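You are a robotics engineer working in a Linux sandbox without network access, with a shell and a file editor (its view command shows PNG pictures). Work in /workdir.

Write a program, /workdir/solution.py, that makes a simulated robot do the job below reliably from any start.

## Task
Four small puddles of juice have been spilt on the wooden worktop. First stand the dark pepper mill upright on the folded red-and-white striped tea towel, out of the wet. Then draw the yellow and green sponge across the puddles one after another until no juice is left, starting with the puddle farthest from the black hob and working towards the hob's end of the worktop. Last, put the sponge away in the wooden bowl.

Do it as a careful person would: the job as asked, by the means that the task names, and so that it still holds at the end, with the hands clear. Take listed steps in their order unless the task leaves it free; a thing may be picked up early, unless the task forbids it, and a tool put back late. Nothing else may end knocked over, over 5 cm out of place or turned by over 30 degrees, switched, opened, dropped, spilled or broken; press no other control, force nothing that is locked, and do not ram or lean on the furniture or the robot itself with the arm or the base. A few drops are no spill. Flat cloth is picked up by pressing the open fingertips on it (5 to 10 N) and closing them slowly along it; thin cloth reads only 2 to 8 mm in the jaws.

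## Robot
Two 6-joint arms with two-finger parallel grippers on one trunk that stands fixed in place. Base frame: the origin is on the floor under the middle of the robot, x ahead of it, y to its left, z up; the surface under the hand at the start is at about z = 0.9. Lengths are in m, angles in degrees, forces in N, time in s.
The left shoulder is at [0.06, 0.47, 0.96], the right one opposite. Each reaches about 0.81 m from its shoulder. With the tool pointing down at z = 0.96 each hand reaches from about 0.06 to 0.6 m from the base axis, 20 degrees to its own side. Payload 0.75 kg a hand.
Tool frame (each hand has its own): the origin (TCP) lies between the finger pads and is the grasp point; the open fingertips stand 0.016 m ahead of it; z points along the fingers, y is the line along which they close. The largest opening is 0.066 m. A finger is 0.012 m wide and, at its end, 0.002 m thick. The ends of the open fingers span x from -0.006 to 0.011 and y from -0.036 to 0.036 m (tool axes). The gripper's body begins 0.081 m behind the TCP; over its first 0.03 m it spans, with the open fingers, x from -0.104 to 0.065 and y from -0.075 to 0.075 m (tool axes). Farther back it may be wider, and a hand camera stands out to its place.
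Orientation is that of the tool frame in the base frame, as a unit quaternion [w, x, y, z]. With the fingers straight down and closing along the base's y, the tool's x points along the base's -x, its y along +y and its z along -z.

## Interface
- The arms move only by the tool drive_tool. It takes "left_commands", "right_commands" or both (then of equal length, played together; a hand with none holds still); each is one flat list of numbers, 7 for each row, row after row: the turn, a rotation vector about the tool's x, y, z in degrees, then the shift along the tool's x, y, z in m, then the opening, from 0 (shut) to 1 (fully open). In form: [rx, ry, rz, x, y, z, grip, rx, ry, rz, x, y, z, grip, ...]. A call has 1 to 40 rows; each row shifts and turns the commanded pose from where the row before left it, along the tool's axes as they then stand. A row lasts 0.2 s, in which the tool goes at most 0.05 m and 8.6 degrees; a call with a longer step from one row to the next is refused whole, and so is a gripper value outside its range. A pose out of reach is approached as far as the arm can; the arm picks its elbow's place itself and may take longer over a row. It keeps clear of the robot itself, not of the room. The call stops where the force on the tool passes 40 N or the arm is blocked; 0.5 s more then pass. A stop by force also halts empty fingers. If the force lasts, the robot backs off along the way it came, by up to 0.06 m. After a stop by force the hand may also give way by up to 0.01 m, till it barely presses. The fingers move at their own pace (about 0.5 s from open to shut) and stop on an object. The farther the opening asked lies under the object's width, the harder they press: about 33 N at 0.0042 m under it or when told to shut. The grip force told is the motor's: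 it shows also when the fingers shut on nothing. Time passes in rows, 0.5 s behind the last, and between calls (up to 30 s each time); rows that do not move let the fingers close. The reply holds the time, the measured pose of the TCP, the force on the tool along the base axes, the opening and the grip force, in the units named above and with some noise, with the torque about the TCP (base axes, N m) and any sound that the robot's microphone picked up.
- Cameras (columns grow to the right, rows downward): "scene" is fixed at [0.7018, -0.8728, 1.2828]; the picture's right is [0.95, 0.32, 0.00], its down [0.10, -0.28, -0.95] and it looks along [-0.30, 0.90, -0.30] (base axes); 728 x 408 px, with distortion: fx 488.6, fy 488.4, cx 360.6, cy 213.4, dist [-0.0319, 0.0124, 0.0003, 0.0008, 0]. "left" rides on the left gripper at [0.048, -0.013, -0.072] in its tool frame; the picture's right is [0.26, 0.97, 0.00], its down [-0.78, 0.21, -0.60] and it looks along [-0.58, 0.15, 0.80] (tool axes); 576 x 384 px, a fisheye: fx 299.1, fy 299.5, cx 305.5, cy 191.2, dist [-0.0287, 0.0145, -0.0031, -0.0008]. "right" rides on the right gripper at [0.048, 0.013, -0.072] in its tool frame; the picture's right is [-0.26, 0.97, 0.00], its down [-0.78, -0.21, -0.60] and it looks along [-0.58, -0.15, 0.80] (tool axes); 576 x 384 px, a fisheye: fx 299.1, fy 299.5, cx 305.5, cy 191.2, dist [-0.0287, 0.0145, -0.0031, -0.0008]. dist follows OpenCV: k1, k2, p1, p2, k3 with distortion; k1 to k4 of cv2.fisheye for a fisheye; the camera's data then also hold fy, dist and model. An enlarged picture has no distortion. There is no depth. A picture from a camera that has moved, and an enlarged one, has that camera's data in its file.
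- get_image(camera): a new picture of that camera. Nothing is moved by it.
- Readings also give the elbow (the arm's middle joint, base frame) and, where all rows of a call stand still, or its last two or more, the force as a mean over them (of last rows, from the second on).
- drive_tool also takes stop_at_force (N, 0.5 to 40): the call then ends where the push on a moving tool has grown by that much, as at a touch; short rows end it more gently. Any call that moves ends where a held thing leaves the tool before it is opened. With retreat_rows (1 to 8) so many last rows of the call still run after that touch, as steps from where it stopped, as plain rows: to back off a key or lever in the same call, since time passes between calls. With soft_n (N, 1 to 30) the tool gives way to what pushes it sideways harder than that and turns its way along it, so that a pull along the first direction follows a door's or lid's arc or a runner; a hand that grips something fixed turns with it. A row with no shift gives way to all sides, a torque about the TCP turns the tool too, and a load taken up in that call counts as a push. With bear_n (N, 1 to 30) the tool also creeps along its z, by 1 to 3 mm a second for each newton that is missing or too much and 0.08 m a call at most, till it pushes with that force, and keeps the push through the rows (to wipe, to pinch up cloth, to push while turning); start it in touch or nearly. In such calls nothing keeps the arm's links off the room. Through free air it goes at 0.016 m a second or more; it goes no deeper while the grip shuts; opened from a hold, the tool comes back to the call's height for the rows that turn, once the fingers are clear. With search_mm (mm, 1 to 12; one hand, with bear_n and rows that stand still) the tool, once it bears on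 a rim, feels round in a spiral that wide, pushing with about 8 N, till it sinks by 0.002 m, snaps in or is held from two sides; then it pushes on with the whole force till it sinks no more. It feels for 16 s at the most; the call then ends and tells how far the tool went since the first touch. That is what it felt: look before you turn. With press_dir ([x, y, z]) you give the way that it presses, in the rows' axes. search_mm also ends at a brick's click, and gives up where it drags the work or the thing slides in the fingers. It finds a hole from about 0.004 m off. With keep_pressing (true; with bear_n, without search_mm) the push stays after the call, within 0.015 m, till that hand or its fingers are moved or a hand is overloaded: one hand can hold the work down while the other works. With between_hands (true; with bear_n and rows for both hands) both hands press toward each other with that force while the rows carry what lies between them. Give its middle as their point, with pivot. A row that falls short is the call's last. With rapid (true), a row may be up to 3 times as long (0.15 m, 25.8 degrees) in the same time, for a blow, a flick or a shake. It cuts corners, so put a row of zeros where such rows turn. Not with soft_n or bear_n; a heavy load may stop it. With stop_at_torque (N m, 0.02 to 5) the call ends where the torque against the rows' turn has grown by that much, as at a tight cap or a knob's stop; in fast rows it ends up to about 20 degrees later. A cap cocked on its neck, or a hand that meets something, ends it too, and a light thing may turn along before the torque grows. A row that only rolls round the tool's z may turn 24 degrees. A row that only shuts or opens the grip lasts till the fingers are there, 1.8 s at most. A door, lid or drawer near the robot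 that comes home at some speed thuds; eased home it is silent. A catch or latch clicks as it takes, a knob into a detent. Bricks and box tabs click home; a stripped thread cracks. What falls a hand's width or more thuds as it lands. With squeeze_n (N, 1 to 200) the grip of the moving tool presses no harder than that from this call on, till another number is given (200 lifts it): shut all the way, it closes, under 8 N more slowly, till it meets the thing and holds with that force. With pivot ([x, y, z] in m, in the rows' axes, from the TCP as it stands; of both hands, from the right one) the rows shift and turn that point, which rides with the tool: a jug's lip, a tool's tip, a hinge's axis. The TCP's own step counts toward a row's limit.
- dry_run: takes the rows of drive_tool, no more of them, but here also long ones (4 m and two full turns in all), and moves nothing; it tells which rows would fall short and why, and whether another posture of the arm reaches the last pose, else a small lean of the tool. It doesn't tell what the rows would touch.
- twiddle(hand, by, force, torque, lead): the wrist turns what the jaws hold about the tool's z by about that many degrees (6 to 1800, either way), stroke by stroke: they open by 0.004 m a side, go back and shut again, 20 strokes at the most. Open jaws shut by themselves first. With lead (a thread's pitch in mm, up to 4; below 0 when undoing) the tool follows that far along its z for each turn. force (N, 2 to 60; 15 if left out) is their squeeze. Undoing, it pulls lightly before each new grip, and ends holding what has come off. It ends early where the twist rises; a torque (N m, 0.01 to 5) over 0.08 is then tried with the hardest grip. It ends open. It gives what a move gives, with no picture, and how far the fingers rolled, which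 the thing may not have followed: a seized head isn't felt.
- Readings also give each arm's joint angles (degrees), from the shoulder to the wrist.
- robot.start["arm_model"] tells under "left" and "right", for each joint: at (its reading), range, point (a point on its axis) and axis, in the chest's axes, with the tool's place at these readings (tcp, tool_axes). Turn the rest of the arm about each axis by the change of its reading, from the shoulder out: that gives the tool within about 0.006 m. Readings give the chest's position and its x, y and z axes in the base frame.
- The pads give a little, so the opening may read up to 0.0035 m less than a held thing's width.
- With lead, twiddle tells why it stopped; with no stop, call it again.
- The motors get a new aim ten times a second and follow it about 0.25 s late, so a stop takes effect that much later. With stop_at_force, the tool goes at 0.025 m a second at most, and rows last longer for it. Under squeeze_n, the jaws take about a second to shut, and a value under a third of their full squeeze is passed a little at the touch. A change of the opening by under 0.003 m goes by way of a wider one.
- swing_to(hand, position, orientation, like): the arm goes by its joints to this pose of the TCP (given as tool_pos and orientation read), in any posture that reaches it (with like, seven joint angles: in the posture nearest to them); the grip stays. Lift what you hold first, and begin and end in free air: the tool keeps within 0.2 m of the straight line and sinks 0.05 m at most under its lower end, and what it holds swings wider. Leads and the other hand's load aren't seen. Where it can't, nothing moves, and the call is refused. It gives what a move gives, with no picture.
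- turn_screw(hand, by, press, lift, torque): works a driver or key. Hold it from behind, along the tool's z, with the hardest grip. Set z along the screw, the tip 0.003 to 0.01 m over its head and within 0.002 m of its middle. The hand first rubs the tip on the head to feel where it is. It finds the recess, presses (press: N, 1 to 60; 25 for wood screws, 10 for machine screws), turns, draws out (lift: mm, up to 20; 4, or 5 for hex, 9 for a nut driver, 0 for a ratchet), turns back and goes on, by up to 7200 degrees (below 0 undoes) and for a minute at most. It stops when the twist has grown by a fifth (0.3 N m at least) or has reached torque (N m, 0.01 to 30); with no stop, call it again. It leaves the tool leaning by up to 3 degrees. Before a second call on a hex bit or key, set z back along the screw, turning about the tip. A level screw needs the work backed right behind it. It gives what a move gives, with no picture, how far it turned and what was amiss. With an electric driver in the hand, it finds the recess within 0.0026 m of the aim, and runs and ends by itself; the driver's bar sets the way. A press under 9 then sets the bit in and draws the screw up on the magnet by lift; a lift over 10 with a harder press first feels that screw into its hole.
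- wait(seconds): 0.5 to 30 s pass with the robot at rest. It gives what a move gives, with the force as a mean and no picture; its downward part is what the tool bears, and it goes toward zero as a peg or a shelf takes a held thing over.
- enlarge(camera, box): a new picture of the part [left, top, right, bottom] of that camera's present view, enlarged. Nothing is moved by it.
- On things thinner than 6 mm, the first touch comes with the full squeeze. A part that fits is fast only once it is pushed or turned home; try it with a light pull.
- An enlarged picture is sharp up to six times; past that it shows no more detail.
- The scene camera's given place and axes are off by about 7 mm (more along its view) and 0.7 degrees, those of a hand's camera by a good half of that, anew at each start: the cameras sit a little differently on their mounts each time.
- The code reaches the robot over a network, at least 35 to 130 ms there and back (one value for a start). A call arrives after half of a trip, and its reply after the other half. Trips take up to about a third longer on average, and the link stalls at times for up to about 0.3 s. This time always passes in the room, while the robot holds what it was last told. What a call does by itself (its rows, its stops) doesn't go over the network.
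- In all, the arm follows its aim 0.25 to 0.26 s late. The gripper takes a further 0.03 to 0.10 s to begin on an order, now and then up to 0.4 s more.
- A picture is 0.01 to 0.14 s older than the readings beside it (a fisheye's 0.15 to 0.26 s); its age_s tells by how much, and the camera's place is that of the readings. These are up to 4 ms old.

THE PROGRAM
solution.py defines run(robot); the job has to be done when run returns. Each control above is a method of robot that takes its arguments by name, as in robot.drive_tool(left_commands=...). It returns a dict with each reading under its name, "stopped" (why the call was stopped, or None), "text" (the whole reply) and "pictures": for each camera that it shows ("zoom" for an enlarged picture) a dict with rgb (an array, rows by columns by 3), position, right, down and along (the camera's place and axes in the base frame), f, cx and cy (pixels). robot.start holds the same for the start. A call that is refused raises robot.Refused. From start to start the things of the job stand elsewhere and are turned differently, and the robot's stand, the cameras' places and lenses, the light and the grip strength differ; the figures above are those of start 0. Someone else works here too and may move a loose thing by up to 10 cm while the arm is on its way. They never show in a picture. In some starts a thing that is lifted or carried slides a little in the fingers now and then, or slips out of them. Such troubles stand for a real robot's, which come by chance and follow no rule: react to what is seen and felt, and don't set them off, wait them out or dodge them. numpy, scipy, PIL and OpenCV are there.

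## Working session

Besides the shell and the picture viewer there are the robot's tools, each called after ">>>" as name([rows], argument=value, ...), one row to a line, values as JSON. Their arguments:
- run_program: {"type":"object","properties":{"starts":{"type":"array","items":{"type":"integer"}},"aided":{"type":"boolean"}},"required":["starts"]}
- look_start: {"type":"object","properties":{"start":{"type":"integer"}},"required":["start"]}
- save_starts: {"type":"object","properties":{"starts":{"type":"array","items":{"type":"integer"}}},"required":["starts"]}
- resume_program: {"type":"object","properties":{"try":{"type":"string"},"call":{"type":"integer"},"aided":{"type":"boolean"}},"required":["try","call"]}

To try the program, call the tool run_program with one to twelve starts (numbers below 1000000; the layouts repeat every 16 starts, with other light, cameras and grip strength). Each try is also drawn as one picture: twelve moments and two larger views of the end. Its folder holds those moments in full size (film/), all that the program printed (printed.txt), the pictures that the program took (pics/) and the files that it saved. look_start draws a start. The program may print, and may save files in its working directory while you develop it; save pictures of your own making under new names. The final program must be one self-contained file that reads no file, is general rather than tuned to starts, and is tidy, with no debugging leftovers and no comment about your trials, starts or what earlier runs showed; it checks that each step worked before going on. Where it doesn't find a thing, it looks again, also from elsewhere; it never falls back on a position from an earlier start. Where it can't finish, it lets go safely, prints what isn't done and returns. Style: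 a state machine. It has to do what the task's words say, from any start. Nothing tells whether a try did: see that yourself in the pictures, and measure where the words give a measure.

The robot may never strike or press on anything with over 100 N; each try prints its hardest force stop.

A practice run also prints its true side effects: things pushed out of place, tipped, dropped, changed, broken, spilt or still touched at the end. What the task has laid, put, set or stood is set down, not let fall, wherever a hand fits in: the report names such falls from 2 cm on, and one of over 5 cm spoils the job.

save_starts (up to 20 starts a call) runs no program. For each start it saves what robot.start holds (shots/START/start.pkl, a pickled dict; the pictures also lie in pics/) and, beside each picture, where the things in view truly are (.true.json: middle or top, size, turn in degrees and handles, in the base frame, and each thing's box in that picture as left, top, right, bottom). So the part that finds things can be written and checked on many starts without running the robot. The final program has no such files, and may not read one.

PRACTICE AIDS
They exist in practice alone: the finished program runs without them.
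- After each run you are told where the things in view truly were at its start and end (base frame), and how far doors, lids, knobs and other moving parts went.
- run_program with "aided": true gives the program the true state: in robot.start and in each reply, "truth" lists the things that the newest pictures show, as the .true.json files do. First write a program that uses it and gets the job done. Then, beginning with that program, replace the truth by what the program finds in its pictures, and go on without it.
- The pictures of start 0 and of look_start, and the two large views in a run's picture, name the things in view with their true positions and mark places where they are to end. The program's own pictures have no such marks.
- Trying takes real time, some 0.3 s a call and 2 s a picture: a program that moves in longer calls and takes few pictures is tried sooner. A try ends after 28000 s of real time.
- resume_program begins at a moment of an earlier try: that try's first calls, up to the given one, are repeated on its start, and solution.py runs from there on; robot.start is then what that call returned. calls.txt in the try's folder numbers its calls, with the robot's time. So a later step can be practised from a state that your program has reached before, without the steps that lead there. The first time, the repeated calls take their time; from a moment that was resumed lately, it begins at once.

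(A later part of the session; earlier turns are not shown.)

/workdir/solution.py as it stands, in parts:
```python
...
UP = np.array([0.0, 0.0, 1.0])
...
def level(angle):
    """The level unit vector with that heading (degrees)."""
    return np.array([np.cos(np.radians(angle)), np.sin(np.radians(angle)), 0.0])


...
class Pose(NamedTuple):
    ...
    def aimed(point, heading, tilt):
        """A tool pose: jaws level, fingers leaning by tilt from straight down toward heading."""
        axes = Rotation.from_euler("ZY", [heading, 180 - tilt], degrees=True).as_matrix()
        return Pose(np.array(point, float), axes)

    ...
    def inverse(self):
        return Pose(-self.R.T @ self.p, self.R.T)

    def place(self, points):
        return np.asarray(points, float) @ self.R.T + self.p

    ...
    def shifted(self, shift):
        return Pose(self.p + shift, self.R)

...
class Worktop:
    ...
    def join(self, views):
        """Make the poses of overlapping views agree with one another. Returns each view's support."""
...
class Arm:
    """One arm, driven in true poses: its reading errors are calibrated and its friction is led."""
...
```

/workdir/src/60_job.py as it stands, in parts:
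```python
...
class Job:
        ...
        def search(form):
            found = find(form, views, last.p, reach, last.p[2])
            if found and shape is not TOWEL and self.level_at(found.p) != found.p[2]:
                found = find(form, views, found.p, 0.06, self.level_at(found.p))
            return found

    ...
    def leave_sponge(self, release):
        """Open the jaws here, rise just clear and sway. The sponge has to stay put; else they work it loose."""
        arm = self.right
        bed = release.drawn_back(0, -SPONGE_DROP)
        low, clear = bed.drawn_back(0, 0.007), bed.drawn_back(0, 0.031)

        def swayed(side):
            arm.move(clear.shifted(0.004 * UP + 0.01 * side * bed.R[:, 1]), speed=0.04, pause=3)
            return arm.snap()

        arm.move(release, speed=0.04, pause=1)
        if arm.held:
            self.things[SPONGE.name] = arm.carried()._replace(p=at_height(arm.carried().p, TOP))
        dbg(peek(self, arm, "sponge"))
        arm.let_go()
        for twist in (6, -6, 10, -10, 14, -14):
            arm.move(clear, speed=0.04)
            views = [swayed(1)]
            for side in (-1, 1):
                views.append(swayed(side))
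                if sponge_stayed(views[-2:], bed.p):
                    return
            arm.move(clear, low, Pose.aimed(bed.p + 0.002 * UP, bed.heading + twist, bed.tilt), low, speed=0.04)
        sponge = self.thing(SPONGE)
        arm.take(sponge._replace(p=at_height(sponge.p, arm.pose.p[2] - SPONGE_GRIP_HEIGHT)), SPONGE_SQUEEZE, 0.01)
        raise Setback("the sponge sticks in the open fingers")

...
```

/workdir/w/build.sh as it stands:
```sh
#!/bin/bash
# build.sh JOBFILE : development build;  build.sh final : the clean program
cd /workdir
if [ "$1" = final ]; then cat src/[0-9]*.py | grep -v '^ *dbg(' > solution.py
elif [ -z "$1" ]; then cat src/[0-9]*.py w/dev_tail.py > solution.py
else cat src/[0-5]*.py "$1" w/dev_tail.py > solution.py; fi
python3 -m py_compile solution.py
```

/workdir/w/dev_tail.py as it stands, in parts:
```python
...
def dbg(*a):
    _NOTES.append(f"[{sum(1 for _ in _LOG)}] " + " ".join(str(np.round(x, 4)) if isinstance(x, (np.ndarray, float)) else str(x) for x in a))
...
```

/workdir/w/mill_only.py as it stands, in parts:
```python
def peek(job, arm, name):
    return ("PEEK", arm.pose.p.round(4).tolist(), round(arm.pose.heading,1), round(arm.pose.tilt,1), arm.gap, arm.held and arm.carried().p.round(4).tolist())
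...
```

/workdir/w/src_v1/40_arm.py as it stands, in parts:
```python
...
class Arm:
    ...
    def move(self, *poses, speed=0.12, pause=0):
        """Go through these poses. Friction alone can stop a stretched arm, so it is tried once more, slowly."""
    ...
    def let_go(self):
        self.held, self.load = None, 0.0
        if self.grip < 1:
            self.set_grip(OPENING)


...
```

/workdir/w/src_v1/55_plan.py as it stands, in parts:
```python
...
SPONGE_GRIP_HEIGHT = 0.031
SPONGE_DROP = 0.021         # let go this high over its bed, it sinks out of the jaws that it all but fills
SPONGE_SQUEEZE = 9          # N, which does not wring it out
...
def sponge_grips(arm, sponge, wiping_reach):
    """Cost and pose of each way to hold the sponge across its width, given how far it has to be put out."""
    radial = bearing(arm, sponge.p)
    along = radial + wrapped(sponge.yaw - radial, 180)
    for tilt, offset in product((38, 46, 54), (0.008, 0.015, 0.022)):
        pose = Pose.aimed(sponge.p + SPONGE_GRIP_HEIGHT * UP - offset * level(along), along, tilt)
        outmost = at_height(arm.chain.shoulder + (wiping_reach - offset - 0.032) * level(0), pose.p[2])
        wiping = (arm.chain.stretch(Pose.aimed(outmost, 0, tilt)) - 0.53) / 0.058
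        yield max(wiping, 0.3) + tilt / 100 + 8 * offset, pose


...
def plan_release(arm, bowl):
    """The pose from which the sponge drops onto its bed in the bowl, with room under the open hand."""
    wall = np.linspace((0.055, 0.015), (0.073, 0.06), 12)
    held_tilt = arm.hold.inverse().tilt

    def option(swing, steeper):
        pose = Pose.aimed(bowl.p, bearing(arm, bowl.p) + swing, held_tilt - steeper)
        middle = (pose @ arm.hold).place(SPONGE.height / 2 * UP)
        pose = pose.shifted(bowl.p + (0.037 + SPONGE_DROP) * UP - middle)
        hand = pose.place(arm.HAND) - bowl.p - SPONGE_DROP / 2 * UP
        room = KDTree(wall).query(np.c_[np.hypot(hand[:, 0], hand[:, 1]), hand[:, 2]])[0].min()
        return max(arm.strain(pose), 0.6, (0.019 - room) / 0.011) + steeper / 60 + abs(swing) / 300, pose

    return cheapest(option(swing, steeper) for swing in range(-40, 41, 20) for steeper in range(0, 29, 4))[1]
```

```bash
cd /workdir; rm -rf w/src_v2; cp -r src w/src_v2; python3 - <<'E'
def sub(path, a, b):
    s = open(path).read(); assert s.count(a) == 1, (path, a, s.count(a)); open(path, 'w').write(s.replace(a, b))
P, J = 'src/55_plan.py', 'src/60_job.py'
sub(P, 'SPONGE_DROP = 0.021         # let go this high over its bed, it sinks out of the jaws that it all but fills',
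       'SPONGE_SAG = 0.011          # aimed this high over its bed, the held sponge just about rests on it')
sub(P, '''    """Cost and pose of each way to hold the sponge across its width, given how far it has to be put out."""''',
       '''    """Cost and pose of each way to hold the sponge across its width, given how far it has to be put out.

    It all but fills the open jaws; gripped well behind its middle, its own weight tips it out of them.
    """''')
sub(P, 'product((38, 46, 54), (0.008, 0.015, 0.022))', 'product((38, 46, 54), (0.015, 0.022))')
sub(P, '"""The pose from which the sponge drops onto its bed in the bowl, with room under the open hand."""',
       '"""The pose that lays the sponge on its bed in the bowl, with room under the open hand."""')
sub(P, 'hand = pose.place(arm.HAND) - bowl.p - SPONGE_DROP / 2 * UP', 'hand = pose.place(arm.HAND) - bowl.p')
for p in (P, J):
    s = open(p).read(); open(p, 'w').write(s.replace('SPONGE_DROP', 'SPONGE_SAG'))
E
grep -n "SPONGE_SAG" src/*.py; sed -n 150,180p src/60_job.py; cat > w/t_room.py <<'E'
exec(open('/workdir/solution.py').read())
wall = np.linspace((0.055, 0.015), (0.073, 0.06), 12)
for offset in (0.008, 0.015, 0.022):
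    for held in (38, 46, 54):
        hold = Pose.aimed(SPONGE_GRIP_HEIGHT * UP - offset * level(0), 0, held).inverse()
        out = []
        for steeper in range(0, 29, 4):
            pose = Pose.aimed((0, 0, 0), 0, held - steeper)
            pose = pose.shifted((0.037 + SPONGE_SAG) * UP - (pose @ hold).place(0.016 * UP))
            hand = pose.place(Arm.HAND)
            room = KDTree(wall).query(np.c_[np.hypot(hand[:, 0], hand[:, 1]), hand[:, 2]])[0].min()
            out.append((max(0.6, (0.019 - room) / 0.011) + steeper / 60, steeper, room))
        print(offset, held, ' '.join(f"{s}:{r*1000:.0f}" for _, s, r in out), '->', min(out)[1])
E
w/build.sh; python3 w/t_room.py
```

```text
src/55_plan.py:5:SPONGE_SAG = 0.011          # aimed this high over its bed, the held sponge just about rests on it
src/55_plan.py:170:        pose = pose.shifted(bowl.p + (0.037 + SPONGE_SAG) * UP - middle)
src/60_job.py:154:        bed = release.drawn_back(0, -SPONGE_SAG)
src/60_job.py:181:        self.leave_sponge(self.plan.drawn_back(0, SPONGE_SAG))
src/60_job.py:343:            self.leave_sponge(grip.drawn_back(0, SPONGE_SAG))

    def leave_sponge(self, release):
        """Open the jaws here, rise just clear and sway. The sponge has to stay put; else they work it loose."""
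        arm = self.right
        bed = release.drawn_back(0, -SPONGE_SAG)
        low, clear = bed.drawn_back(0, 0.007), bed.drawn_back(0, 0.031)

        def swayed(side):
            arm.move(clear.shifted(0.004 * UP + 0.01 * side * bed.R[:, 1]), speed=0.04, pause=3)
            return arm.snap()

        arm.move(release, speed=0.04, pause=1)
        if arm.held:
            self.things[SPONGE.name] = arm.carried()._replace(p=at_height(arm.carried().p, TOP))
        dbg(peek(self, arm, "sponge"))
        arm.let_go()
        for twist in (6, -6, 10, -10, 14, -14):
            arm.move(clear, speed=0.04)
            views = [swayed(1)]
            for side in (-1, 1):
                views.append(swayed(side))
                if sponge_stayed(views[-2:], bed.p):
                    return
            arm.move(clear, low, Pose.aimed(bed.p + 0.002 * UP, bed.heading + twist, bed.tilt), low, speed=0.04)
        sponge = self.thing(SPONGE)
        arm.take(sponge._replace(p=at_height(sponge.p, arm.pose.p[2] - SPONGE_GRIP_HEIGHT)), SPONGE_SQUEEZE, 0.01)
        raise Setback("the sponge sticks in the open fingers")

    def lay_sponge_back(self):
        """Lay the sponge down where it was taken from."""
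        self.travel(self.right, self.plan.drawn_back(0.005, 0.03), 0.1)
0.008 38 0:14 4:17 8:20 12:21 16:22 20:24 24:25 28:26 -> 0
0.008 46 0:10 4:13 8:16 12:18 16:21 20:22 24:23 28:25 -> 4
0.008 54 0:7 4:10 8:12 12:15 16:17 20:19 24:22 28:23 -> 8
0.015 38 0:13 4:15 8:17 12:19 16:21 20:22 24:24 28:26 -> 0
0.015 46 0:9 4:12 8:15 12:17 16:19 20:21 24:22 28:24 -> 4
0.015 54 0:4 4:8 8:11 12:14 16:17 20:19 24:21 28:22 -> 12
0.022 38 0:10 4:12 8:14 12:16 16:19 20:22 24:24 28:25 -> 4
0.022 46 0:9 4:11 8:12 12:15 16:17 20:19 24:22 28:24 -> 8
0.022 54 0:5 4:8 8:11 12:13 16:15 20:17 24:20 28:22 -> 12
```

```bash
cd /workdir; sed -i 's/(0.019 - room) \/ 0.011/(0.021 - room) \/ 0.011/' src/55_plan.py; python3 - <<'E'
p='/workdir/src/60_job.py'; s=open(p).read()
a='''        dbg(peek(self, arm, "sponge"))
        arm.let_go()
        for twist'''
b='''        dbg("before", peek(self, arm, "sponge"))
        arm.let_go()
        dbg("after", peek(self, arm, "sponge"))
        for twist'''
assert s.count(a)==1; s=s.replace(a,b)
a='''            arm.move(clear, low, Pose'''
s=s.replace(a,'''            dbg("loosen", peek(self, arm, "sponge"))\n'''+a)
open(p,'w').write(s)
E
w/build.sh; diff -r w/src_v2 src
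```

```text
diff -r w/src_v2/55_plan.py src/55_plan.py
5c5
< SPONGE_DROP = 0.021         # let go this high over its bed, it sinks out of the jaws that it all but fills
---
> SPONGE_SAG = 0.011          # aimed this high over its bed, the held sponge just about rests on it
48c48,51
<     """Cost and pose of each way to hold the sponge across its width, given how far it has to be put out."""
---
>     """Cost and pose of each way to hold the sponge across its width, given how far it has to be put out.
> 
>     It all but fills the open jaws; gripped well behind its middle, its own weight tips it out of them.
>     """
51c54
<     for tilt, offset in product((38, 46, 54), (0.008, 0.015, 0.022)):
---
>     for tilt, offset in product((38, 46, 54), (0.015, 0.022)):
160c163
<     """The pose from which the sponge drops onto its bed in the bowl, with room under the open hand."""
---
>     """The pose that lays the sponge on its bed in the bowl, with room under the open hand."""
167,168c170,171
<         pose = pose.shifted(bowl.p + (0.037 + SPONGE_DROP) * UP - middle)
<         hand = pose.place(arm.HAND) - bowl.p - SPONGE_DROP / 2 * UP
---
>         pose = pose.shifted(bowl.p + (0.037 + SPONGE_SAG) * UP - middle)
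>         hand = pose.place(arm.HAND) - bowl.p
170c173
<         return max(arm.strain(pose), 0.6, (0.019 - room) / 0.011) + steeper / 60 + abs(swing) / 300, pose
---
>         return max(arm.strain(pose), 0.6, (0.021 - room) / 0.011) + steeper / 60 + abs(swing) / 300, pose
diff -r w/src_v2/60_job.py src/60_job.py
154c154
<         bed = release.drawn_back(0, -SPONGE_DROP)
---
>         bed = release.drawn_back(0, -SPONGE_SAG)
164c164
<         dbg(peek(self, arm, "sponge"))
---
>         dbg("before", peek(self, arm, "sponge"))
165a166
>         dbg("after", peek(self, arm, "sponge"))
172a174
>             dbg("loosen", peek(self, arm, "sponge"))
181c183
<         self.leave_sponge(self.plan.drawn_back(0, SPONGE_DROP))
---
>         self.leave_sponge(self.plan.drawn_back(0, SPONGE_SAG))
343c345
<             self.leave_sponge(grip.drawn_back(0, SPONGE_DROP))
---
>             self.leave_sponge(grip.drawn_back(0, SPONGE_SAG))
```

>>> run_program(starts=[5016,5017,5018,5019,228,230,400,221], aided=true)

```text
start 5016: the program ran to its end; ended at 294 s after 166 calls; force stops 0; side effects: none; picture: runs/061_start5016/film.png
truly, at the start (base frame, m): pepper mill middle [0.582, 0.122, 0.937], turned -40.0 degrees; folded tea towel middle [0.401, 0.2, 0.908], turned 118.0 degrees; sponge middle [0.622, -0.183, 0.916]; wooden bowl middle [0.575, -0.37, 0.931], turned -173.0 degrees
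truly, at the end (base frame, m): pepper mill middle [0.4, 0.201, 0.954], turned -45.0 degrees; folded tea towel middle [0.401, 0.2, 0.908], turned 118.0 degrees; sponge middle [0.573, -0.372, 0.937]; wooden bowl middle [0.575, -0.37, 0.931], turned -173.0 degrees; head of the pepper mill middle [0.4, 0.201, 1.021], turned to -0.0 degrees (shut 0.0, open 360.0); top of the pepper mill middle [0.4, 0.201, 0.989], turned -45.0 degrees; kitchen scale tare button middle [0.534, -0.675, 0.919], slid to -0.0 (shut 0.0, open 0.002)
truly, parts that move: head of the pepper mill turns from 0 (shut) to 360 (open) degrees: 0 at the start, 0 to 0 on the way, -0 at the end; kitchen scale tare button slides from 0 (shut) to 2 (open) mm: -0 at the start, -0 to -0 on the way, -0 at the end; right double base unit door turns from 0 (shut) to 108 (open) degrees: 0 at the start, 0 to 0 on the way, 0 at the end
Done.

start 5017: the program ran to its end; ended at 333 s after 182 calls; force stops 0; side effects: none; picture: runs/061_start5017/film.png
truly, at the start (base frame, m): pepper mill middle [0.582, 0.122, 0.937], turned -40.0 degrees; folded tea towel middle [0.409, 0.296, 0.908], turned 23.0 degrees; sponge middle [0.563, -0.11, 0.916]; wooden bowl middle [0.471, -0.399, 0.931], turned -3.0 degrees
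truly, at the end (base frame, m): pepper mill middle [0.414, 0.292, 0.954], turned -35.0 degrees; folded tea towel middle [0.409, 0.296, 0.908], turned 23.0 degrees; sponge middle [0.471, -0.4, 0.937]; wooden bowl middle [0.471, -0.399, 0.931], turned -3.0 degrees; head of the pepper mill middle [0.414, 0.292, 1.021], turned to 0.0 degrees (shut 0.0, open 360.0); top of the pepper mill middle [0.414, 0.292, 0.989], turned -35.0 degrees; kitchen scale tare button middle [0.534, -0.675, 0.919], slid to -0.0 (shut 0.0, open 0.002)
truly, parts that move: head of the pepper mill turns from 0 (shut) to 360 (open) degrees: 0 at the start, 0 to 0 on the way, 0 at the end; kitchen scale tare button slides from 0 (shut) to 2 (open) mm: -0 at the start, -0 to -0 on the way, -0 at the end; right double base unit door turns from 0 (shut) to 108 (open) degrees: 0 at the start, 0 to 0 on the way, 0 at the end
Done.

start 5018: the program ran to its end; ended at 334 s after 190 calls; force stops 0; side effects: none; picture: runs/061_start5018/film.png
truly, at the start (base frame, m): pepper mill middle [0.582, 0.222, 0.937], turned -40.0 degrees; folded tea towel middle [0.335, 0.4, 0.908], turned -99.0 degrees; sponge middle [0.541, -0.086, 0.916]; wooden bowl middle [0.489, -0.314, 0.931], turned 101.0 degrees
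truly, at the end (base frame, m): pepper mill middle [0.343, 0.399, 0.954], turned -28.0 degrees; folded tea towel middle [0.335, 0.4, 0.908], turned -99.0 degrees; sponge middle [0.486, -0.312, 0.938]; wooden bowl middle [0.489, -0.314, 0.931], turned 101.0 degrees; head of the pepper mill middle [0.343, 0.399, 1.021], turned to 0.0 degrees (shut 0.0, open 360.0); kitchen scale tare button middle [0.534, -0.575, 0.919], slid to -0.0 (shut 0.0, open 0.002); ramekin middle [0.57, -0.71, 0.923], turned -90.0 degrees; kitchen scale middle [0.62, -0.52, 0.909], turned -90.0 degrees
truly, parts that move: head of the pepper mill turns from 0 (shut) to 360 (open) degrees: 0 at the start, 0 to 0 on the way, 0 at the end; kitchen scale tare button slides from 0 (shut) to 2 (open) mm: -0 at the start, -0 to -0 on the way, -0 at the end; right double base unit door turns from 0 (shut) to 108 (open) degrees: 0 at the start, 0 to 0 on the way, 0 at the end
Done.

start 5019: the program ran to its end; ended at 324 s after 176 calls; force stops 0; side effects: none; picture: runs/061_start5019/film.png
truly, at the start (base frame, m): pepper mill middle [0.582, 0.272, 0.937], turned -40.0 degrees; folded tea towel middle [0.357, 0.408, 0.908], turned -158.0 degrees; sponge middle [0.618, 0.003, 0.916]; wooden bowl middle [0.584, -0.244, 0.931], turned -89.0 degrees
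truly, at the end (base frame, m): pepper mill middle [0.363, 0.406, 0.954], turned -31.0 degrees; folded tea towel middle [0.357, 0.408, 0.908], turned -158.0 degrees; sponge middle [0.578, -0.248, 0.94]; wooden bowl middle [0.584, -0.244, 0.931], turned -89.0 degrees; head of the pepper mill middle [0.363, 0.406, 1.021], turned to 0.0 degrees (shut 0.0, open 360.0); kitchen scale tare button middle [0.534, -0.525, 0.919], slid to -0.0 (shut 0.0, open 0.002); ramekin middle [0.57, -0.66, 0.923], turned -90.0 degrees; kitchen scale middle [0.62, -0.47, 0.909], turned -90.0 degrees
truly, parts that move: head of the pepper mill turns from 0 (shut) to 360 (open) degrees: 0 at the start, 0 to 0 on the way, 0 at the end; kitchen scale tare button slides from 0 (shut) to 2 (open) mm: -0 at the start, -0 to -0 on the way, -0 at the end; right double base unit door turns from 0 (shut) to 108 (open) degrees: 0 at the start, 0 to 0 on the way, 0 at the end
Done.

start 228: the program ran to its end; ended at 329 s after 187 calls; force stops 0; side effects: none; picture: runs/061_start228/film.png
truly, at the start (base frame, m): pepper mill middle [0.582, 0.272, 0.937], turned -40.0 degrees; folded tea towel middle [0.395, 0.482, 0.908], turned 166.0 degrees; sponge middle [0.596, -0.048, 0.916]; wooden bowl middle [0.572, -0.246, 0.931], turned -86.0 degrees; kitchen scale tare button middle [0.534, -0.525, 0.919], slid to -0.0 (shut 0.0, open 0.002); kitchen scale middle [0.62, -0.47, 0.909], turned -90.0 degrees; ramekin middle [0.57, -0.66, 0.923], turned -90.0 degrees
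truly, at the end (base frame, m): pepper mill middle [0.398, 0.479, 0.954], turned -18.0 degrees; folded tea towel middle [0.395, 0.482, 0.908], turned 166.0 degrees; sponge middle [0.569, -0.247, 0.937]; wooden bowl middle [0.572, -0.246, 0.931], turned -86.0 degrees; head of the pepper mill middle [0.398, 0.479, 1.021], turned to -0.0 degrees (shut 0.0, open 360.0); kitchen scale tare button middle [0.534, -0.525, 0.919], slid to -0.0 (shut 0.0, open 0.002); ramekin middle [0.57, -0.66, 0.923], turned -90.0 degrees
truly, parts that move: kitchen scale tare button slides from 0 (shut) to 2 (open) mm: -0 at the start, -0 to -0 on the way, -0 at the end; head of the pepper mill turns from 0 (shut) to 360 (open) degrees: 0 at the start, 0 to 0 on the way, -0 at the end; right double base unit door turns from 0 (shut) to 108 (open) degrees: 0 at the start, 0 to 0 on the way, 0 at the end
Done.

start 230: the program ran to its end; ended at 352 s after 190 calls; force stops 0; side effects: none; picture: runs/061_start230/film.png
truly, at the start (base frame, m): pepper mill middle [0.632, 0.172, 0.937], turned -40.0 degrees; folded tea towel middle [0.355, 0.323, 0.908], turned -15.0 degrees; sponge middle [0.64, 0.052, 0.916]; wooden bowl middle [0.618, -0.358, 0.931], turned -89.0 degrees
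truly, at the end (base frame, m): pepper mill middle [0.349, 0.322, 0.954], turned -40.0 degrees; folded tea towel middle [0.355, 0.323, 0.908], turned -15.0 degrees; sponge middle [0.615, -0.35, 0.941]; wooden bowl middle [0.618, -0.358, 0.931], turned -89.0 degrees; head of the pepper mill middle [0.349, 0.322, 1.021], turned to 0.0 degrees (shut 0.0, open 360.0); kitchen scale tare button middle [0.584, -0.625, 0.919], slid to -0.0 (shut 0.0, open 0.002)
truly, parts that move: kitchen scale tare button slides from 0 (shut) to 2 (open) mm: -0 at the start, -0 to -0 on the way, -0 at the end; head of the pepper mill turns from 0 (shut) to 360 (open) degrees: 0 at the start, 0 to 0 on the way, 0 at the end; right double base unit door turns from 0 (shut) to 108 (open) degrees: 0 at the start, 0 to 0 on the way, 0 at the end; top drawer slides from 0 (shut) to 495 (open) mm: 0 at the start, 0 to 0 on the way, 0 at the end
Done.

start 400: the program ran to its end; ended at 311 s after 170 calls; force stops 0; side effects: none; picture: runs/061_start400/film.png
truly, at the start (base frame, m): pepper mill middle [0.632, 0.222, 0.937], turned -40.0 degrees; folded tea towel middle [0.445, 0.328, 0.908], turned -1.0 degrees; sponge middle [0.632, -0.012, 0.916]; wooden bowl middle [0.581, -0.324, 0.931], turned -74.0 degrees
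truly, at the end (base frame, m): pepper mill middle [0.451, 0.325, 0.954], turned -37.0 degrees; folded tea towel middle [0.445, 0.328, 0.908], turned 0.0 degrees; sponge middle [0.579, -0.322, 0.937]; wooden bowl middle [0.581, -0.324, 0.931], turned -74.0 degrees; head of the pepper mill middle [0.451, 0.325, 1.021], turned to 0.0 degrees (shut 0.0, open 360.0); top of the pepper mill middle [0.451, 0.325, 0.989], turned -37.0 degrees; kitchen scale tare button middle [0.584, -0.575, 0.919], slid to -0.0 (shut 0.0, open 0.002)
truly, parts that move: head of the pepper mill turns from 0 (shut) to 360 (open) degrees: 0 at the start, 0 to 0 on the way, 0 at the end; kitchen scale tare button slides from 0 (shut) to 2 (open) mm: -0 at the start, -0 to -0 on the way, -0 at the end; right double base unit door turns from 0 (shut) to 108 (open) degrees: 0 at the start, 0 to 0 on the way, 0 at the end
Done.

start 221: the program ran to its end; ended at 341 s after 185 calls; force stops 0; side effects: none; picture: runs/061_start221/film.png
truly, at the start (base frame, m): pepper mill middle [0.632, 0.272, 0.937], turned -40.0 degrees; folded tea towel middle [0.385, 0.37, 0.908], turned -49.0 degrees; sponge middle [0.617, 0.036, 0.916]; wooden bowl middle [0.635, -0.222, 0.931], turned -81.0 degrees; head of the pepper mill middle [0.632, 0.272, 1.004], turned to 0.0 degrees (shut 0.0, open 360.0); tied bunch of rosemary middle [0.709, 0.323, 1.055], turned -89.0 degrees
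truly, at the end (base frame, m): pepper mill middle [0.387, 0.368, 0.954], turned -38.0 degrees; folded tea towel middle [0.385, 0.37, 0.908], turned -49.0 degrees; sponge middle [0.63, -0.224, 0.939]; wooden bowl middle [0.635, -0.222, 0.931], turned -81.0 degrees; head of the pepper mill middle [0.387, 0.368, 1.021], turned to 0.0 degrees (shut 0.0, open 360.0); kitchen scale tare button middle [0.584, -0.525, 0.919], slid to -0.0 (shut 0.0, open 0.002)
truly, parts that move: head of the pepper mill turns from 0 (shut) to 360 (open) degrees: 0 at the start, 0 to 0 on the way, 0 at the end; kitchen scale tare button slides from 0 (shut) to 2 (open) mm: -0 at the start, -0 to -0 on the way, -0 at the end; right double base unit door turns from 0 (shut) to 108 (open) degrees: 0 at the start, 0 to 0 on the way, 0 at the end
Done.
```

```bash
cd /workdir; cat > w/rel.py <<'E'
import sys,glob,re
for f in sorted(glob.glob(f'/workdir/runs/{sys.argv[1]}_*/notes.txt')):
    out=[]
    for l in open(f):
        w=l.split()
        if len(w)<2: continue
        if w[1] in('before','after','loosen'):
            c=re.search(r"'centre': \[([^]]*)\]",l); t=re.search(r"'top_z': ([\d.]+)",l)
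            out.append(f"{w[1]} {c and c[1].split()[-1]}/{t and t[1]}")
        elif w[1]=='release': out.append(f"tilt {float(w[-1]):.0f}->{float(w[-2]):.0f}")
        elif w[1]=='==' and w[2] in('wipe','shove_sponge','regrip_sponge'): out.append(w[2][:2])
        elif w[1] in('SETBACK','STOPPED'): out.append(' '.join(w[1:8]))
    print(f.split('/')[-2],' '.join(out))
E
python3 w/rel.py 061
```

```text
061_start221 sh wi wi wi wi tilt 54->30 before 0.945/0.976 after 0.939/0.962
061_start228 sh wi wi wi wi tilt 54->34 before 0.945/0.974 after 0.937/0.954
061_start230 sh wi wi wi wi tilt 38->26 before 0.944/0.968 after 0.937/0.953
061_start400 wi wi wi wi tilt 54->34 before 0.947/0.976 after 0.937/0.954
061_start5016 wi wi wi wi tilt 46->34 before 0.941/0.965 after 0.937/0.955
061_start5017 sh wi wi wi wi tilt 38->30 before 0.944/0.966 after 0.937/0.953
061_start5018 wi wi wi wi tilt 54->34 before 0.945/0.973 after 0.937/0.957 loosen 0.949/0.98
061_start5019 wi wi wi wi tilt 54->30 before 0.943/0.974 after 0.94/0.968
```

```bash
cd /workdir; w/build.sh final; python3 w/lint.py; grep -n "dbg\|peek\|truth\|open(\|pickle" solution.py; cp solution.py w/final_v3.py; md5sum solution.py; diff w/final_v2.py solution.py
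```

```text
blank runs [] trailing ws 0
f1884863fcbdc1859588f76d4630d565  solution.py
1041c1041
< SPONGE_DROP = 0.021         # let go this high over its bed, it sinks out of the jaws that it all but fills
---
> SPONGE_SAG = 0.011          # aimed this high over its bed, the held sponge just about rests on it
1084c1084,1087
<     """Cost and pose of each way to hold the sponge across its width, given how far it has to be put out."""
---
>     """Cost and pose of each way to hold the sponge across its width, given how far it has to be put out.
> 
>     It all but fills the open jaws; gripped well behind its middle, its own weight tips it out of them.
>     """
1087c1090
<     for tilt, offset in product((38, 46, 54), (0.008, 0.015, 0.022)):
---
>     for tilt, offset in product((38, 46, 54), (0.015, 0.022)):
1196c1199
<     """The pose from which the sponge drops onto its bed in the bowl, with room under the open hand."""
---
>     """The pose that lays the sponge on its bed in the bowl, with room under the open hand."""
1203,1204c1206,1207
<         pose = pose.shifted(bowl.p + (0.037 + SPONGE_DROP) * UP - middle)
<         hand = pose.place(arm.HAND) - bowl.p - SPONGE_DROP / 2 * UP
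---
>         pose = pose.shifted(bowl.p + (0.037 + SPONGE_SAG) * UP - middle)
>         hand = pose.place(arm.HAND) - bowl.p
1206c1209
<         return max(arm.strain(pose), 0.6, (0.019 - room) / 0.011) + steeper / 60 + abs(swing) / 300, pose
---
>         return max(arm.strain(pose), 0.6, (0.021 - room) / 0.011) + steeper / 60 + abs(swing) / 300, pose
1362c1365
<         bed = release.drawn_back(0, -SPONGE_DROP)
---
>         bed = release.drawn_back(0, -SPONGE_SAG)
1388c1391
<         self.leave_sponge(self.plan.drawn_back(0, SPONGE_DROP))
---
>         self.leave_sponge(self.plan.drawn_back(0, SPONGE_SAG))
1545c1548
<             self.leave_sponge(grip.drawn_back(0, SPONGE_DROP))
---
>             self.leave_sponge(grip.drawn_back(0, SPONGE_SAG))
```

>>> run_program(starts=[70000,70001,70002,70003,70004,70005,70006,70007,70008,70009,70010,70011])

```text
start 70000: the program ran to its end; ended at 303 s after 161 calls; force stops 0; side effects: none; picture: runs/062_start70000/film.png
truly, at the start (base frame, m): pepper mill middle [0.632, 0.222, 0.937], turned -40.0 degrees; folded tea towel middle [0.445, 0.328, 0.908], turned -1.0 degrees; sponge middle [0.632, -0.012, 0.916]; wooden bowl middle [0.581, -0.324, 0.931], turned -74.0 degrees
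truly, at the end (base frame, m): pepper mill middle [0.45, 0.324, 0.954], turned -37.0 degrees; folded tea towel middle [0.445, 0.328, 0.908], turned 0.0 degrees; sponge middle [0.578, -0.324, 0.937]; wooden bowl middle [0.581, -0.324, 0.931], turned -74.0 degrees; head of the pepper mill middle [0.45, 0.324, 1.021], turned to -0.0 degrees (shut 0.0, open 360.0); top of the pepper mill middle [0.45, 0.324, 0.989], turned -37.0 degrees; kitchen scale tare button middle [0.584, -0.575, 0.919], slid to -0.0 (shut 0.0, open 0.002)
truly, parts that move: head of the pepper mill turns from 0 (shut) to 360 (open) degrees: 0 at the start, 0 to 0 on the way, -0 at the end; kitchen scale tare button slides from 0 (shut) to 2 (open) mm: -0 at the start, -0 to -0 on the way, -0 at the end; right double base unit door turns from 0 (shut) to 108 (open) degrees: 0 at the start, 0 to 0 on the way, 0 at the end
Done.

start 70001: the program ran to its end; ended at 292 s after 160 calls; force stops 0; side effects: none; picture: runs/062_start70001/film.png
truly, at the start (base frame, m): pepper mill middle [0.632, 0.172, 0.937], turned -40.0 degrees; folded tea towel middle [0.466, 0.298, 0.908], turned -144.0 degrees; sponge middle [0.607, -0.064, 0.916]; wooden bowl middle [0.625, -0.279, 0.931], turned 102.0 degrees
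truly, at the end (base frame, m): pepper mill middle [0.468, 0.299, 0.954], turned -36.0 degrees; folded tea towel middle [0.466, 0.298, 0.908], turned -144.0 degrees; sponge middle [0.616, -0.285, 0.941]; wooden bowl middle [0.624, -0.279, 0.931], turned 104.0 degrees; head of the pepper mill middle [0.468, 0.299, 1.021], turned to -0.0 degrees (shut 0.0, open 360.0); kitchen scale tare button middle [0.584, -0.625, 0.919], slid to -0.0 (shut 0.0, open 0.002)
truly, parts that move: kitchen scale tare button slides from 0 (shut) to 2 (open) mm: -0 at the start, -0 to -0 on the way, -0 at the end; head of the pepper mill turns from 0 (shut) to 360 (open) degrees: 0 at the start, 0 to 0 on the way, -0 at the end; right double base unit door turns from 0 (shut) to 108 (open) degrees: 0 at the start, 0 to 0 on the way, 0 at the end
Done.

start 70002: the program ran to its end; ended at 340 s after 182 calls; force stops 0; side effects: none; picture: runs/062_start70002/film.png
truly, at the start (base frame, m): pepper mill middle [0.582, 0.272, 0.937], turned -40.0 degrees; folded tea towel middle [0.314, 0.436, 0.908], turned 119.0 degrees; sponge middle [0.534, 0.118, 0.916]; wooden bowl middle [0.508, -0.27, 0.931], turned 150.0 degrees; kitchen scale tare button middle [0.534, -0.525, 0.919], slid to -0.0 (shut 0.0, open 0.002); kitchen scale middle [0.62, -0.47, 0.909], turned -90.0 degrees; ramekin middle [0.57, -0.66, 0.923], turned -90.0 degrees
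truly, at the end (base frame, m): pepper mill middle [0.323, 0.44, 0.954], turned -25.0 degrees; folded tea towel middle [0.314, 0.436, 0.908], turned 119.0 degrees; sponge middle [0.503, -0.272, 0.939]; wooden bowl middle [0.508, -0.27, 0.931], turned 150.0 degrees; head of the pepper mill middle [0.323, 0.44, 1.021], turned to 0.0 degrees (shut 0.0, open 360.0); kitchen scale tare button middle [0.534, -0.525, 0.919], slid to -0.0 (shut 0.0, open 0.002); ramekin middle [0.57, -0.66, 0.923], turned -90.0 degrees; kitchen scale middle [0.62, -0.47, 0.909], turned -90.0 degrees
truly, parts that move: kitchen scale tare button slides from 0 (shut) to 2 (open) mm: -0 at the start, -0 to -0 on the way, -0 at the end; head of the pepper mill turns from 0 (shut) to 360 (open) degrees: 0 at the start, 0 to 0 on the way, 0 at the end; right double base unit door turns from 0 (shut) to 108 (open) degrees: 0 at the start, 0 to 0 on the way, 0 at the end
Done.

start 70003: the program ran to its end; ended at 324 s after 174 calls; force stops 0; side effects: none; picture: runs/062_start70003/film.png
truly, at the start (base frame, m): pepper mill middle [0.582, 0.122, 0.937], turned -40.0 degrees; folded tea towel middle [0.386, 0.285, 0.908], turned -151.0 degrees; sponge middle [0.581, -0.177, 0.916]; wooden bowl middle [0.566, -0.352, 0.931], turned -99.0 degrees; head of the pepper mill middle [0.582, 0.122, 1.004], turned to 0.0 degrees (shut 0.0, open 360.0)
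truly, at the end (base frame, m): pepper mill middle [0.377, 0.274, 0.954], turned -38.0 degrees; folded tea towel middle [0.386, 0.285, 0.908], turned -151.0 degrees; sponge middle [0.567, -0.354, 0.937]; wooden bowl middle [0.566, -0.352, 0.931], turned -99.0 degrees; head of the pepper mill middle [0.377, 0.274, 1.021], turned to 0.0 degrees (shut 0.0, open 360.0); kitchen scale tare button middle [0.534, -0.675, 0.919], slid to -0.0 (shut 0.0, open 0.002)
truly, parts that move: head of the pepper mill turns from 0 (shut) to 360 (open) degrees: 0 at the start, 0 to 0 on the way, 0 at the end; kitchen scale tare button slides from 0 (shut) to 2 (open) mm: -0 at the start, -0 to -0 on the way, -0 at the end; right double base unit door turns from 0 (shut) to 108 (open) degrees: 0 at the start, 0 to 0 on the way, 0 at the end
Done.

start 70004: the program ran to its end; ended at 313 s after 176 calls; force stops 0; side effects: none; picture: runs/062_start70004/film.png
truly, at the start (base frame, m): pepper mill middle [0.582, 0.272, 0.937], turned -40.0 degrees; folded tea towel middle [0.395, 0.482, 0.908], turned 166.0 degrees; sponge middle [0.596, -0.048, 0.916]; wooden bowl middle [0.572, -0.246, 0.931], turned -86.0 degrees; kitchen scale tare button middle [0.534, -0.525, 0.919], slid to -0.0 (shut 0.0, open 0.002); kitchen scale middle [0.62, -0.47, 0.909], turned -90.0 degrees; ramekin middle [0.57, -0.66, 0.923], turned -90.0 degrees
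truly, at the end (base frame, m): pepper mill middle [0.398, 0.479, 0.954], turned -17.0 degrees; folded tea towel middle [0.395, 0.482, 0.908], turned 166.0 degrees; sponge middle [0.567, -0.248, 0.939]; wooden bowl middle [0.572, -0.246, 0.931], turned -86.0 degrees; head of the pepper mill middle [0.398, 0.479, 1.021], turned to 0.0 degrees (shut 0.0, open 360.0); kitchen scale tare button middle [0.534, -0.525, 0.919], slid to -0.0 (shut 0.0, open 0.002); ramekin middle [0.57, -0.66, 0.923], turned -90.0 degrees
truly, parts that move: kitchen scale tare button slides from 0 (shut) to 2 (open) mm: -0 at the start, -0 to -0 on the way, -0 at the end; head of the pepper mill turns from 0 (shut) to 360 (open) degrees: 0 at the start, 0 to 0 on the way, 0 at the end; right double base unit door turns from 0 (shut) to 108 (open) degrees: 0 at the start, 0 to 0 on the way, 0 at the end
Done.

start 70005: the program ran to its end; ended at 308 s after 179 calls; force stops 0; side effects: none; picture: runs/062_start70005/film.png
truly, at the start (base frame, m): pepper mill middle [0.582, 0.222, 0.937], turned -40.0 degrees; folded tea towel middle [0.403, 0.397, 0.908], turned 19.0 degrees; sponge middle [0.551, 0.038, 0.916]; wooden bowl middle [0.509, -0.316, 0.931], turned 139.0 degrees
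truly, at the end (base frame, m): pepper mill middle [0.395, 0.39, 0.954], turned -28.0 degrees; folded tea towel middle [0.403, 0.397, 0.908], turned 19.0 degrees; sponge middle [0.508, -0.315, 0.937]; wooden bowl middle [0.509, -0.316, 0.931], turned 139.0 degrees; head of the pepper mill middle [0.395, 0.39, 1.021], turned to -0.0 degrees (shut 0.0, open 360.0); kitchen scale tare button middle [0.534, -0.575, 0.919], slid to -0.0 (shut 0.0, open 0.002); kitchen scale middle [0.62, -0.52, 0.909], turned -90.0 degrees; ramekin middle [0.57, -0.71, 0.923], turned -90.0 degrees
truly, parts that move: kitchen scale tare button slides from 0 (shut) to 2 (open) mm: -0 at the start, -0 to -0 on the way, -0 at the end; head of the pepper mill turns from 0 (shut) to 360 (open) degrees: 0 at the start, 0 to 0 on the way, -0 at the end; right double base unit door turns from 0 (shut) to 108 (open) degrees: 0 at the start, 0 to 0 on the way, 0 at the end
Done.

start 70006: the program ran to its end; ended at 340 s after 184 calls; force stops 0; side effects: none; picture: runs/062_start70006/film.png
truly, at the start (base frame, m): pepper mill middle [0.632, 0.172, 0.937], turned -40.0 degrees; folded tea towel middle [0.355, 0.323, 0.908], turned -15.0 degrees; sponge middle [0.64, 0.052, 0.916]; wooden bowl middle [0.618, -0.358, 0.931], turned -88.0 degrees
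truly, at the end (base frame, m): pepper mill middle [0.349, 0.322, 0.954], turned -40.0 degrees; folded tea towel middle [0.355, 0.323, 0.908], turned -15.0 degrees; sponge middle [0.614, -0.348, 0.942]; wooden bowl middle [0.618, -0.358, 0.931], turned -88.0 degrees; head of the pepper mill middle [0.349, 0.322, 1.021], turned to -0.0 degrees (shut 0.0, open 360.0); kitchen scale tare button middle [0.584, -0.625, 0.919], slid to -0.0 (shut 0.0, open 0.002)
truly, parts that move: kitchen scale tare button slides from 0 (shut) to 2 (open) mm: -0 at the start, -0 to -0 on the way, -0 at the end; head of the pepper mill turns from 0 (shut) to 360 (open) degrees: 0 at the start, 0 to 0 on the way, -0 at the end; right double base unit door turns from 0 (shut) to 108 (open) degrees: 0 at the start, 0 to 0 on the way, 0 at the end; top drawer slides from 0 (shut) to 495 (open) mm: 0 at the start, 0 to 0 on the way, 0 at the end
Done.

start 70007: the program ran to its end; ended at 846 s after 325 calls; force stops 0; side effects: none; picture: runs/062_start70007/film.png
truly, at the start (base frame, m): pepper mill middle [0.582, 0.222, 0.937], turned -40.0 degrees; folded tea towel middle [0.423, 0.383, 0.908], turned 159.0 degrees; sponge middle [0.577, -0.051, 0.916]; wooden bowl middle [0.585, -0.23, 0.931], turned -90.0 degrees
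truly, at the end (base frame, m): pepper mill middle [0.426, 0.383, 0.954], turned -28.0 degrees; folded tea towel middle [0.423, 0.383, 0.908], turned 159.0 degrees; sponge middle [0.584, -0.237, 0.94]; wooden bowl middle [0.585, -0.23, 0.931], turned -90.0 degrees; head of the pepper mill middle [0.426, 0.383, 1.021], turned to -0.0 degrees (shut 0.0, open 360.0); kitchen scale tare button middle [0.534, -0.575, 0.919], slid to -0.0 (shut 0.0, open 0.002); kitchen scale middle [0.62, -0.52, 0.909], turned -90.0 degrees; ramekin middle [0.57, -0.71, 0.923], turned -90.0 degrees
truly, parts that move: head of the pepper mill turns from 0 (shut) to 360 (open) degrees: 0 at the start, 0 to 0 on the way, -0 at the end; kitchen scale tare button slides from 0 (shut) to 2 (open) mm: -0 at the start, -0 to -0 on the way, -0 at the end; right double base unit door turns from 0 (shut) to 108 (open) degrees: 0 at the start, 0 to 0 on the way, 0 at the end
grip_sponge: a finger caught on the sponge's edge
check_sponge: the bowl is not to be seen
approach_sponge: the sponge is not to be seen
Not done: the sponge is not in the bowl.

start 70008: the program ran to its end; ended at 297 s after 160 calls; force stops 0; side effects: none; picture: runs/062_start70008/film.png
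truly, at the start (base frame, m): pepper mill middle [0.582, 0.122, 0.937], turned -40.0 degrees; folded tea towel middle [0.401, 0.2, 0.908], turned 118.0 degrees; sponge middle [0.622, -0.183, 0.916]; wooden bowl middle [0.575, -0.37, 0.931], turned -173.0 degrees
truly, at the end (base frame, m): pepper mill middle [0.398, 0.198, 0.954], turned -45.0 degrees; folded tea towel middle [0.401, 0.2, 0.908], turned 118.0 degrees; sponge middle [0.576, -0.369, 0.937]; wooden bowl middle [0.575, -0.37, 0.931], turned -173.0 degrees; head of the pepper mill middle [0.398, 0.198, 1.021], turned to 0.0 degrees (shut 0.0, open 360.0); kitchen scale tare button middle [0.534, -0.675, 0.919], slid to -0.0 (shut 0.0, open 0.002)
truly, parts that move: head of the pepper mill turns from 0 (shut) to 360 (open) degrees: 0 at the start, 0 to 0 on the way, 0 at the end; kitchen scale tare button slides from 0 (shut) to 2 (open) mm: -0 at the start, -0 to -0 on the way, -0 at the end; right double base unit door turns from 0 (shut) to 108 (open) degrees: 0 at the start, 0 to 0 on the way, 0 at the end
Done.

start 70009: the program ran to its end; ended at 334 s after 173 calls; force stops 0; side effects: none; picture: runs/062_start70009/film.png
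truly, at the start (base frame, m): pepper mill middle [0.582, 0.122, 0.937], turned -40.0 degrees; folded tea towel middle [0.409, 0.296, 0.908], turned 23.0 degrees; sponge middle [0.563, -0.11, 0.916]; wooden bowl middle [0.471, -0.399, 0.931], turned -3.0 degrees; head of the pepper mill middle [0.582, 0.122, 1.004], turned to 0.0 degrees (shut 0.0, open 360.0)
truly, at the end (base frame, m): pepper mill middle [0.413, 0.292, 0.954], turned -33.0 degrees; folded tea towel middle [0.409, 0.296, 0.908], turned 23.0 degrees; sponge middle [0.473, -0.4, 0.937]; wooden bowl middle [0.471, -0.399, 0.931], turned -3.0 degrees; head of the pepper mill middle [0.413, 0.292, 1.021], turned to -0.0 degrees (shut 0.0, open 360.0); kitchen scale tare button middle [0.534, -0.675, 0.919], slid to -0.0 (shut 0.0, open 0.002)
truly, parts that move: head of the pepper mill turns from 0 (shut) to 360 (open) degrees: 0 at the start, 0 to 0 on the way, -0 at the end; kitchen scale tare button slides from 0 (shut) to 2 (open) mm: -0 at the start, -0 to -0 on the way, -0 at the end; right double base unit door turns from 0 (shut) to 108 (open) degrees: 0 at the start, 0 to 0 on the way, 0 at the end
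Done.

start 70010: the program ran to its end; ended at 308 s after 169 calls; force stops 0; side effects: none; picture: runs/062_start70010/film.png
truly, at the start (base frame, m): pepper mill middle [0.582, 0.222, 0.937], turned -40.0 degrees; folded tea towel middle [0.335, 0.4, 0.908], turned -99.0 degrees; sponge middle [0.541, -0.086, 0.916]; wooden bowl middle [0.489, -0.314, 0.931], turned 101.0 degrees
truly, at the end (base frame, m): pepper mill middle [0.342, 0.402, 0.954], turned -29.0 degrees; folded tea towel middle [0.335, 0.4, 0.908], turned -99.0 degrees; sponge middle [0.486, -0.318, 0.938]; wooden bowl middle [0.489, -0.314, 0.931], turned 101.0 degrees; head of the pepper mill middle [0.342, 0.402, 1.021], turned to 0.0 degrees (shut 0.0, open 360.0); top of the pepper mill middle [0.342, 0.402, 0.989], turned -29.0 degrees; kitchen scale tare button middle [0.534, -0.575, 0.919], slid to -0.0 (shut 0.0, open 0.002); ramekin middle [0.57, -0.71, 0.923], turned -90.0 degrees; kitchen scale middle [0.62, -0.52, 0.909], turned -90.0 degrees
truly, parts that move: head of the pepper mill turns from 0 (shut) to 360 (open) degrees: 0 at the start, 0 to 0 on the way, 0 at the end; kitchen scale tare button slides from 0 (shut) to 2 (open) mm: -0 at the start, -0 to -0 on the way, -0 at the end; right double base unit door turns from 0 (shut) to 108 (open) degrees: 0 at the start, 0 to 0 on the way, 0 at the end
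Done.

start 70011: the program ran to its end; ended at 297 s after 167 calls; force stops 0; side effects: none; picture: runs/062_start70011/film.png
truly, at the start (base frame, m): pepper mill middle [0.582, 0.272, 0.937], turned -40.0 degrees; folded tea towel middle [0.357, 0.408, 0.908], turned -158.0 degrees; sponge middle [0.618, 0.003, 0.916]; wooden bowl middle [0.584, -0.244, 0.931], turned -89.0 degrees; kitchen scale tare button middle [0.534, -0.525, 0.919], slid to -0.0 (shut 0.0, open 0.002); kitchen scale middle [0.62, -0.47, 0.909], turned -90.0 degrees; ramekin middle [0.57, -0.66, 0.923], turned -90.0 degrees
truly, at the end (base frame, m): pepper mill middle [0.364, 0.404, 0.954], turned -31.0 degrees; folded tea towel middle [0.357, 0.408, 0.908], turned -158.0 degrees; sponge middle [0.581, -0.247, 0.94]; wooden bowl middle [0.585, -0.244, 0.931], turned -89.0 degrees; head of the pepper mill middle [0.364, 0.404, 1.021], turned to -0.0 degrees (shut 0.0, open 360.0); top of the pepper mill middle [0.364, 0.404, 0.989], turned -31.0 degrees; kitchen scale tare button middle [0.534, -0.525, 0.919], slid to -0.0 (shut 0.0, open 0.002); ramekin middle [0.57, -0.66, 0.923], turned -90.0 degrees; kitchen scale middle [0.62, -0.47, 0.909], turned -90.0 degrees
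truly, parts that move: kitchen scale tare button slides from 0 (shut) to 2 (open) mm: -0 at the start, -0 to -0 on the way, -0 at the end; head of the pepper mill turns from 0 (shut) to 360 (open) degrees: 0 at the start, 0 to 0 on the way, -0 at the end; right double base unit door turns from 0 (shut) to 108 (open) degrees: 0 at the start, 0 to 0 on the way, 0 at the end
Done.
```

```bash
cd /workdir; ls runs/062_start70007/pics | grep png | tr '\n' ' ' | cut -c1-2500; echo; python3 - <<'E'
s=''.join(l.split()[-1][0] for l in open('/workdir/runs/062_start70007/calls.txt') if l.strip()); i=s.rfind('ee'); print(i, s[i+2:])
E
cat w/verify2.py | head -30; ls runs/062_start70007/pics | grep json | tail -2; cat runs/062_start70007/pics/$(ls runs/062_start70007/pics | grep json | tail -1) | cut -c1-700
```

```text
000_left.png 000_right.png 000_scene.png 006_scene.png 008_left.png 010_left.png 013_left.png 015_left.png 018_left.png 022_right.png 024_right.png 027_right.png 029_right.png 032_right.png 038_left.png 041_left.png 048_left.png 050_left.png 053_left.png 055_left.png 057_left.png 059_left.png 062_left.png 064_left.png 066_left.png 068_left.png 071_left.png 073_right.png 074_scene.png 075_left.png 090_left.png 091_right.png 092_scene.png 096_right.png 099_right.png 108_right.png 111_right.png 113_right.png 123_right.png 126_right.png 129_right.png 131_right.png 142_right.png 144_right.png 147_right.png 149_right.png 168_left.png 169_scene.png 170_zoom.png 171_zoom.png 180_left.png 181_scene.png 182_zoom.png 183_zoom.png 192_left.png 193_scene.png 194_zoom.png 195_zoom.png 204_left.png 205_scene.png 206_zoom.png 207_zoom.png 209_left.png 210_scene.png 212_left.png 213_scene.png 220_right.png 222_right.png 226_left.png 227_scene.png 229_left.png 230_scene.png 232_left.png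 233_scene.png 235_left.png 237_right.png 238_scene.png 240_left.png 242_right.png 243_scene.png 245_left.png 247_right.png 248_scene.png 250_left.png 252_right.png 253_scene.png 255_left.png 257_right.png 258_scene.png 260_left.png 262_right.png 263_scene.png 265_left.png 267_right.png 268_scene.png 270_left.png 272_right.png 273_scene.png 275_left.png 277_right.png 278_scene.png 280_left.png 282_right.png 283_scene.png 285_left.png 287_right.png 288_scene.png 290_left.png 292_right.png 293_scene.png 295_left.png 297_right.png 298_scene.png 300_left.png 302_right.png 303_scene.png 305_left.png 307_right.png 308_scene.png 310_left.png 312_right.png 313_scene.png 315_left.png 317_right.png 318_scene.png 320_left.png 322_right.png 323_scene.png 325_left.png 327_right.png 328_scene.png 330_left.png 332_right.png 333_scene.png 335_left.png 337_right.png 338_scene.png 340_left.png 342_right.png 343_scene.png 345_left.png 347_right.png 348_scene.png 350_left.png 352_right.png 353_scene.png 

176 dggdggddddddgdgddggdggdggdgdggdgdggdgdggdgdggdgdggdgdggdgdggdgdggdgdggdgdggdgdggdgdggdgdggdgdggdgdggdgdggdgdggdgdggdgdggdgdggdgdggdgdggdgdggdgdggdd
import sys,glob,cv2,numpy as np,os
rows=[]
for run in sys.argv[2:]:
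    run=glob.glob('/workdir/runs/'+run+'*')[0]
    z=sorted(glob.glob(run+'/pics/*zoom.png'))[::2]
    t=[cv2.resize(cv2.imread(p),(240,160),interpolation=cv2.INTER_AREA) for p in z]
    for p,i in zip(z,t): cv2.putText(i,run[-3:]+' '+os.path.basename(p)[:3],(2,12),0,0.4,(0,0,0),1)
    if len(t)!=4: print(run,len(t))
    t=(t+[0*t[0]]*4)[:4]
    rows.append(np.hstack(t))
if len(rows)%2: rows.append(0*rows[0])
h=len(rows)//2
cv2.imwrite(sys.argv[1],np.hstack([np.vstack(rows[:h]),np.vstack(rows[h:])]))
352_right.json
353_scene.json
{"position": [0.4926, 1.1014, 1.4938], "right": [-0.9837, 0.1797, 0.0], "down": [0.0782, 0.428, -0.9004], "along": [-0.1618, -0.8858, -0.4351], "f": 526.5, "cx": 360.6, "cy": 213.4, "fy": 526.3, "dist": [-0.0319, 0.0124, 0.0003, 0.0008, 0], "model": "radial", "age_s": 0.097}
```

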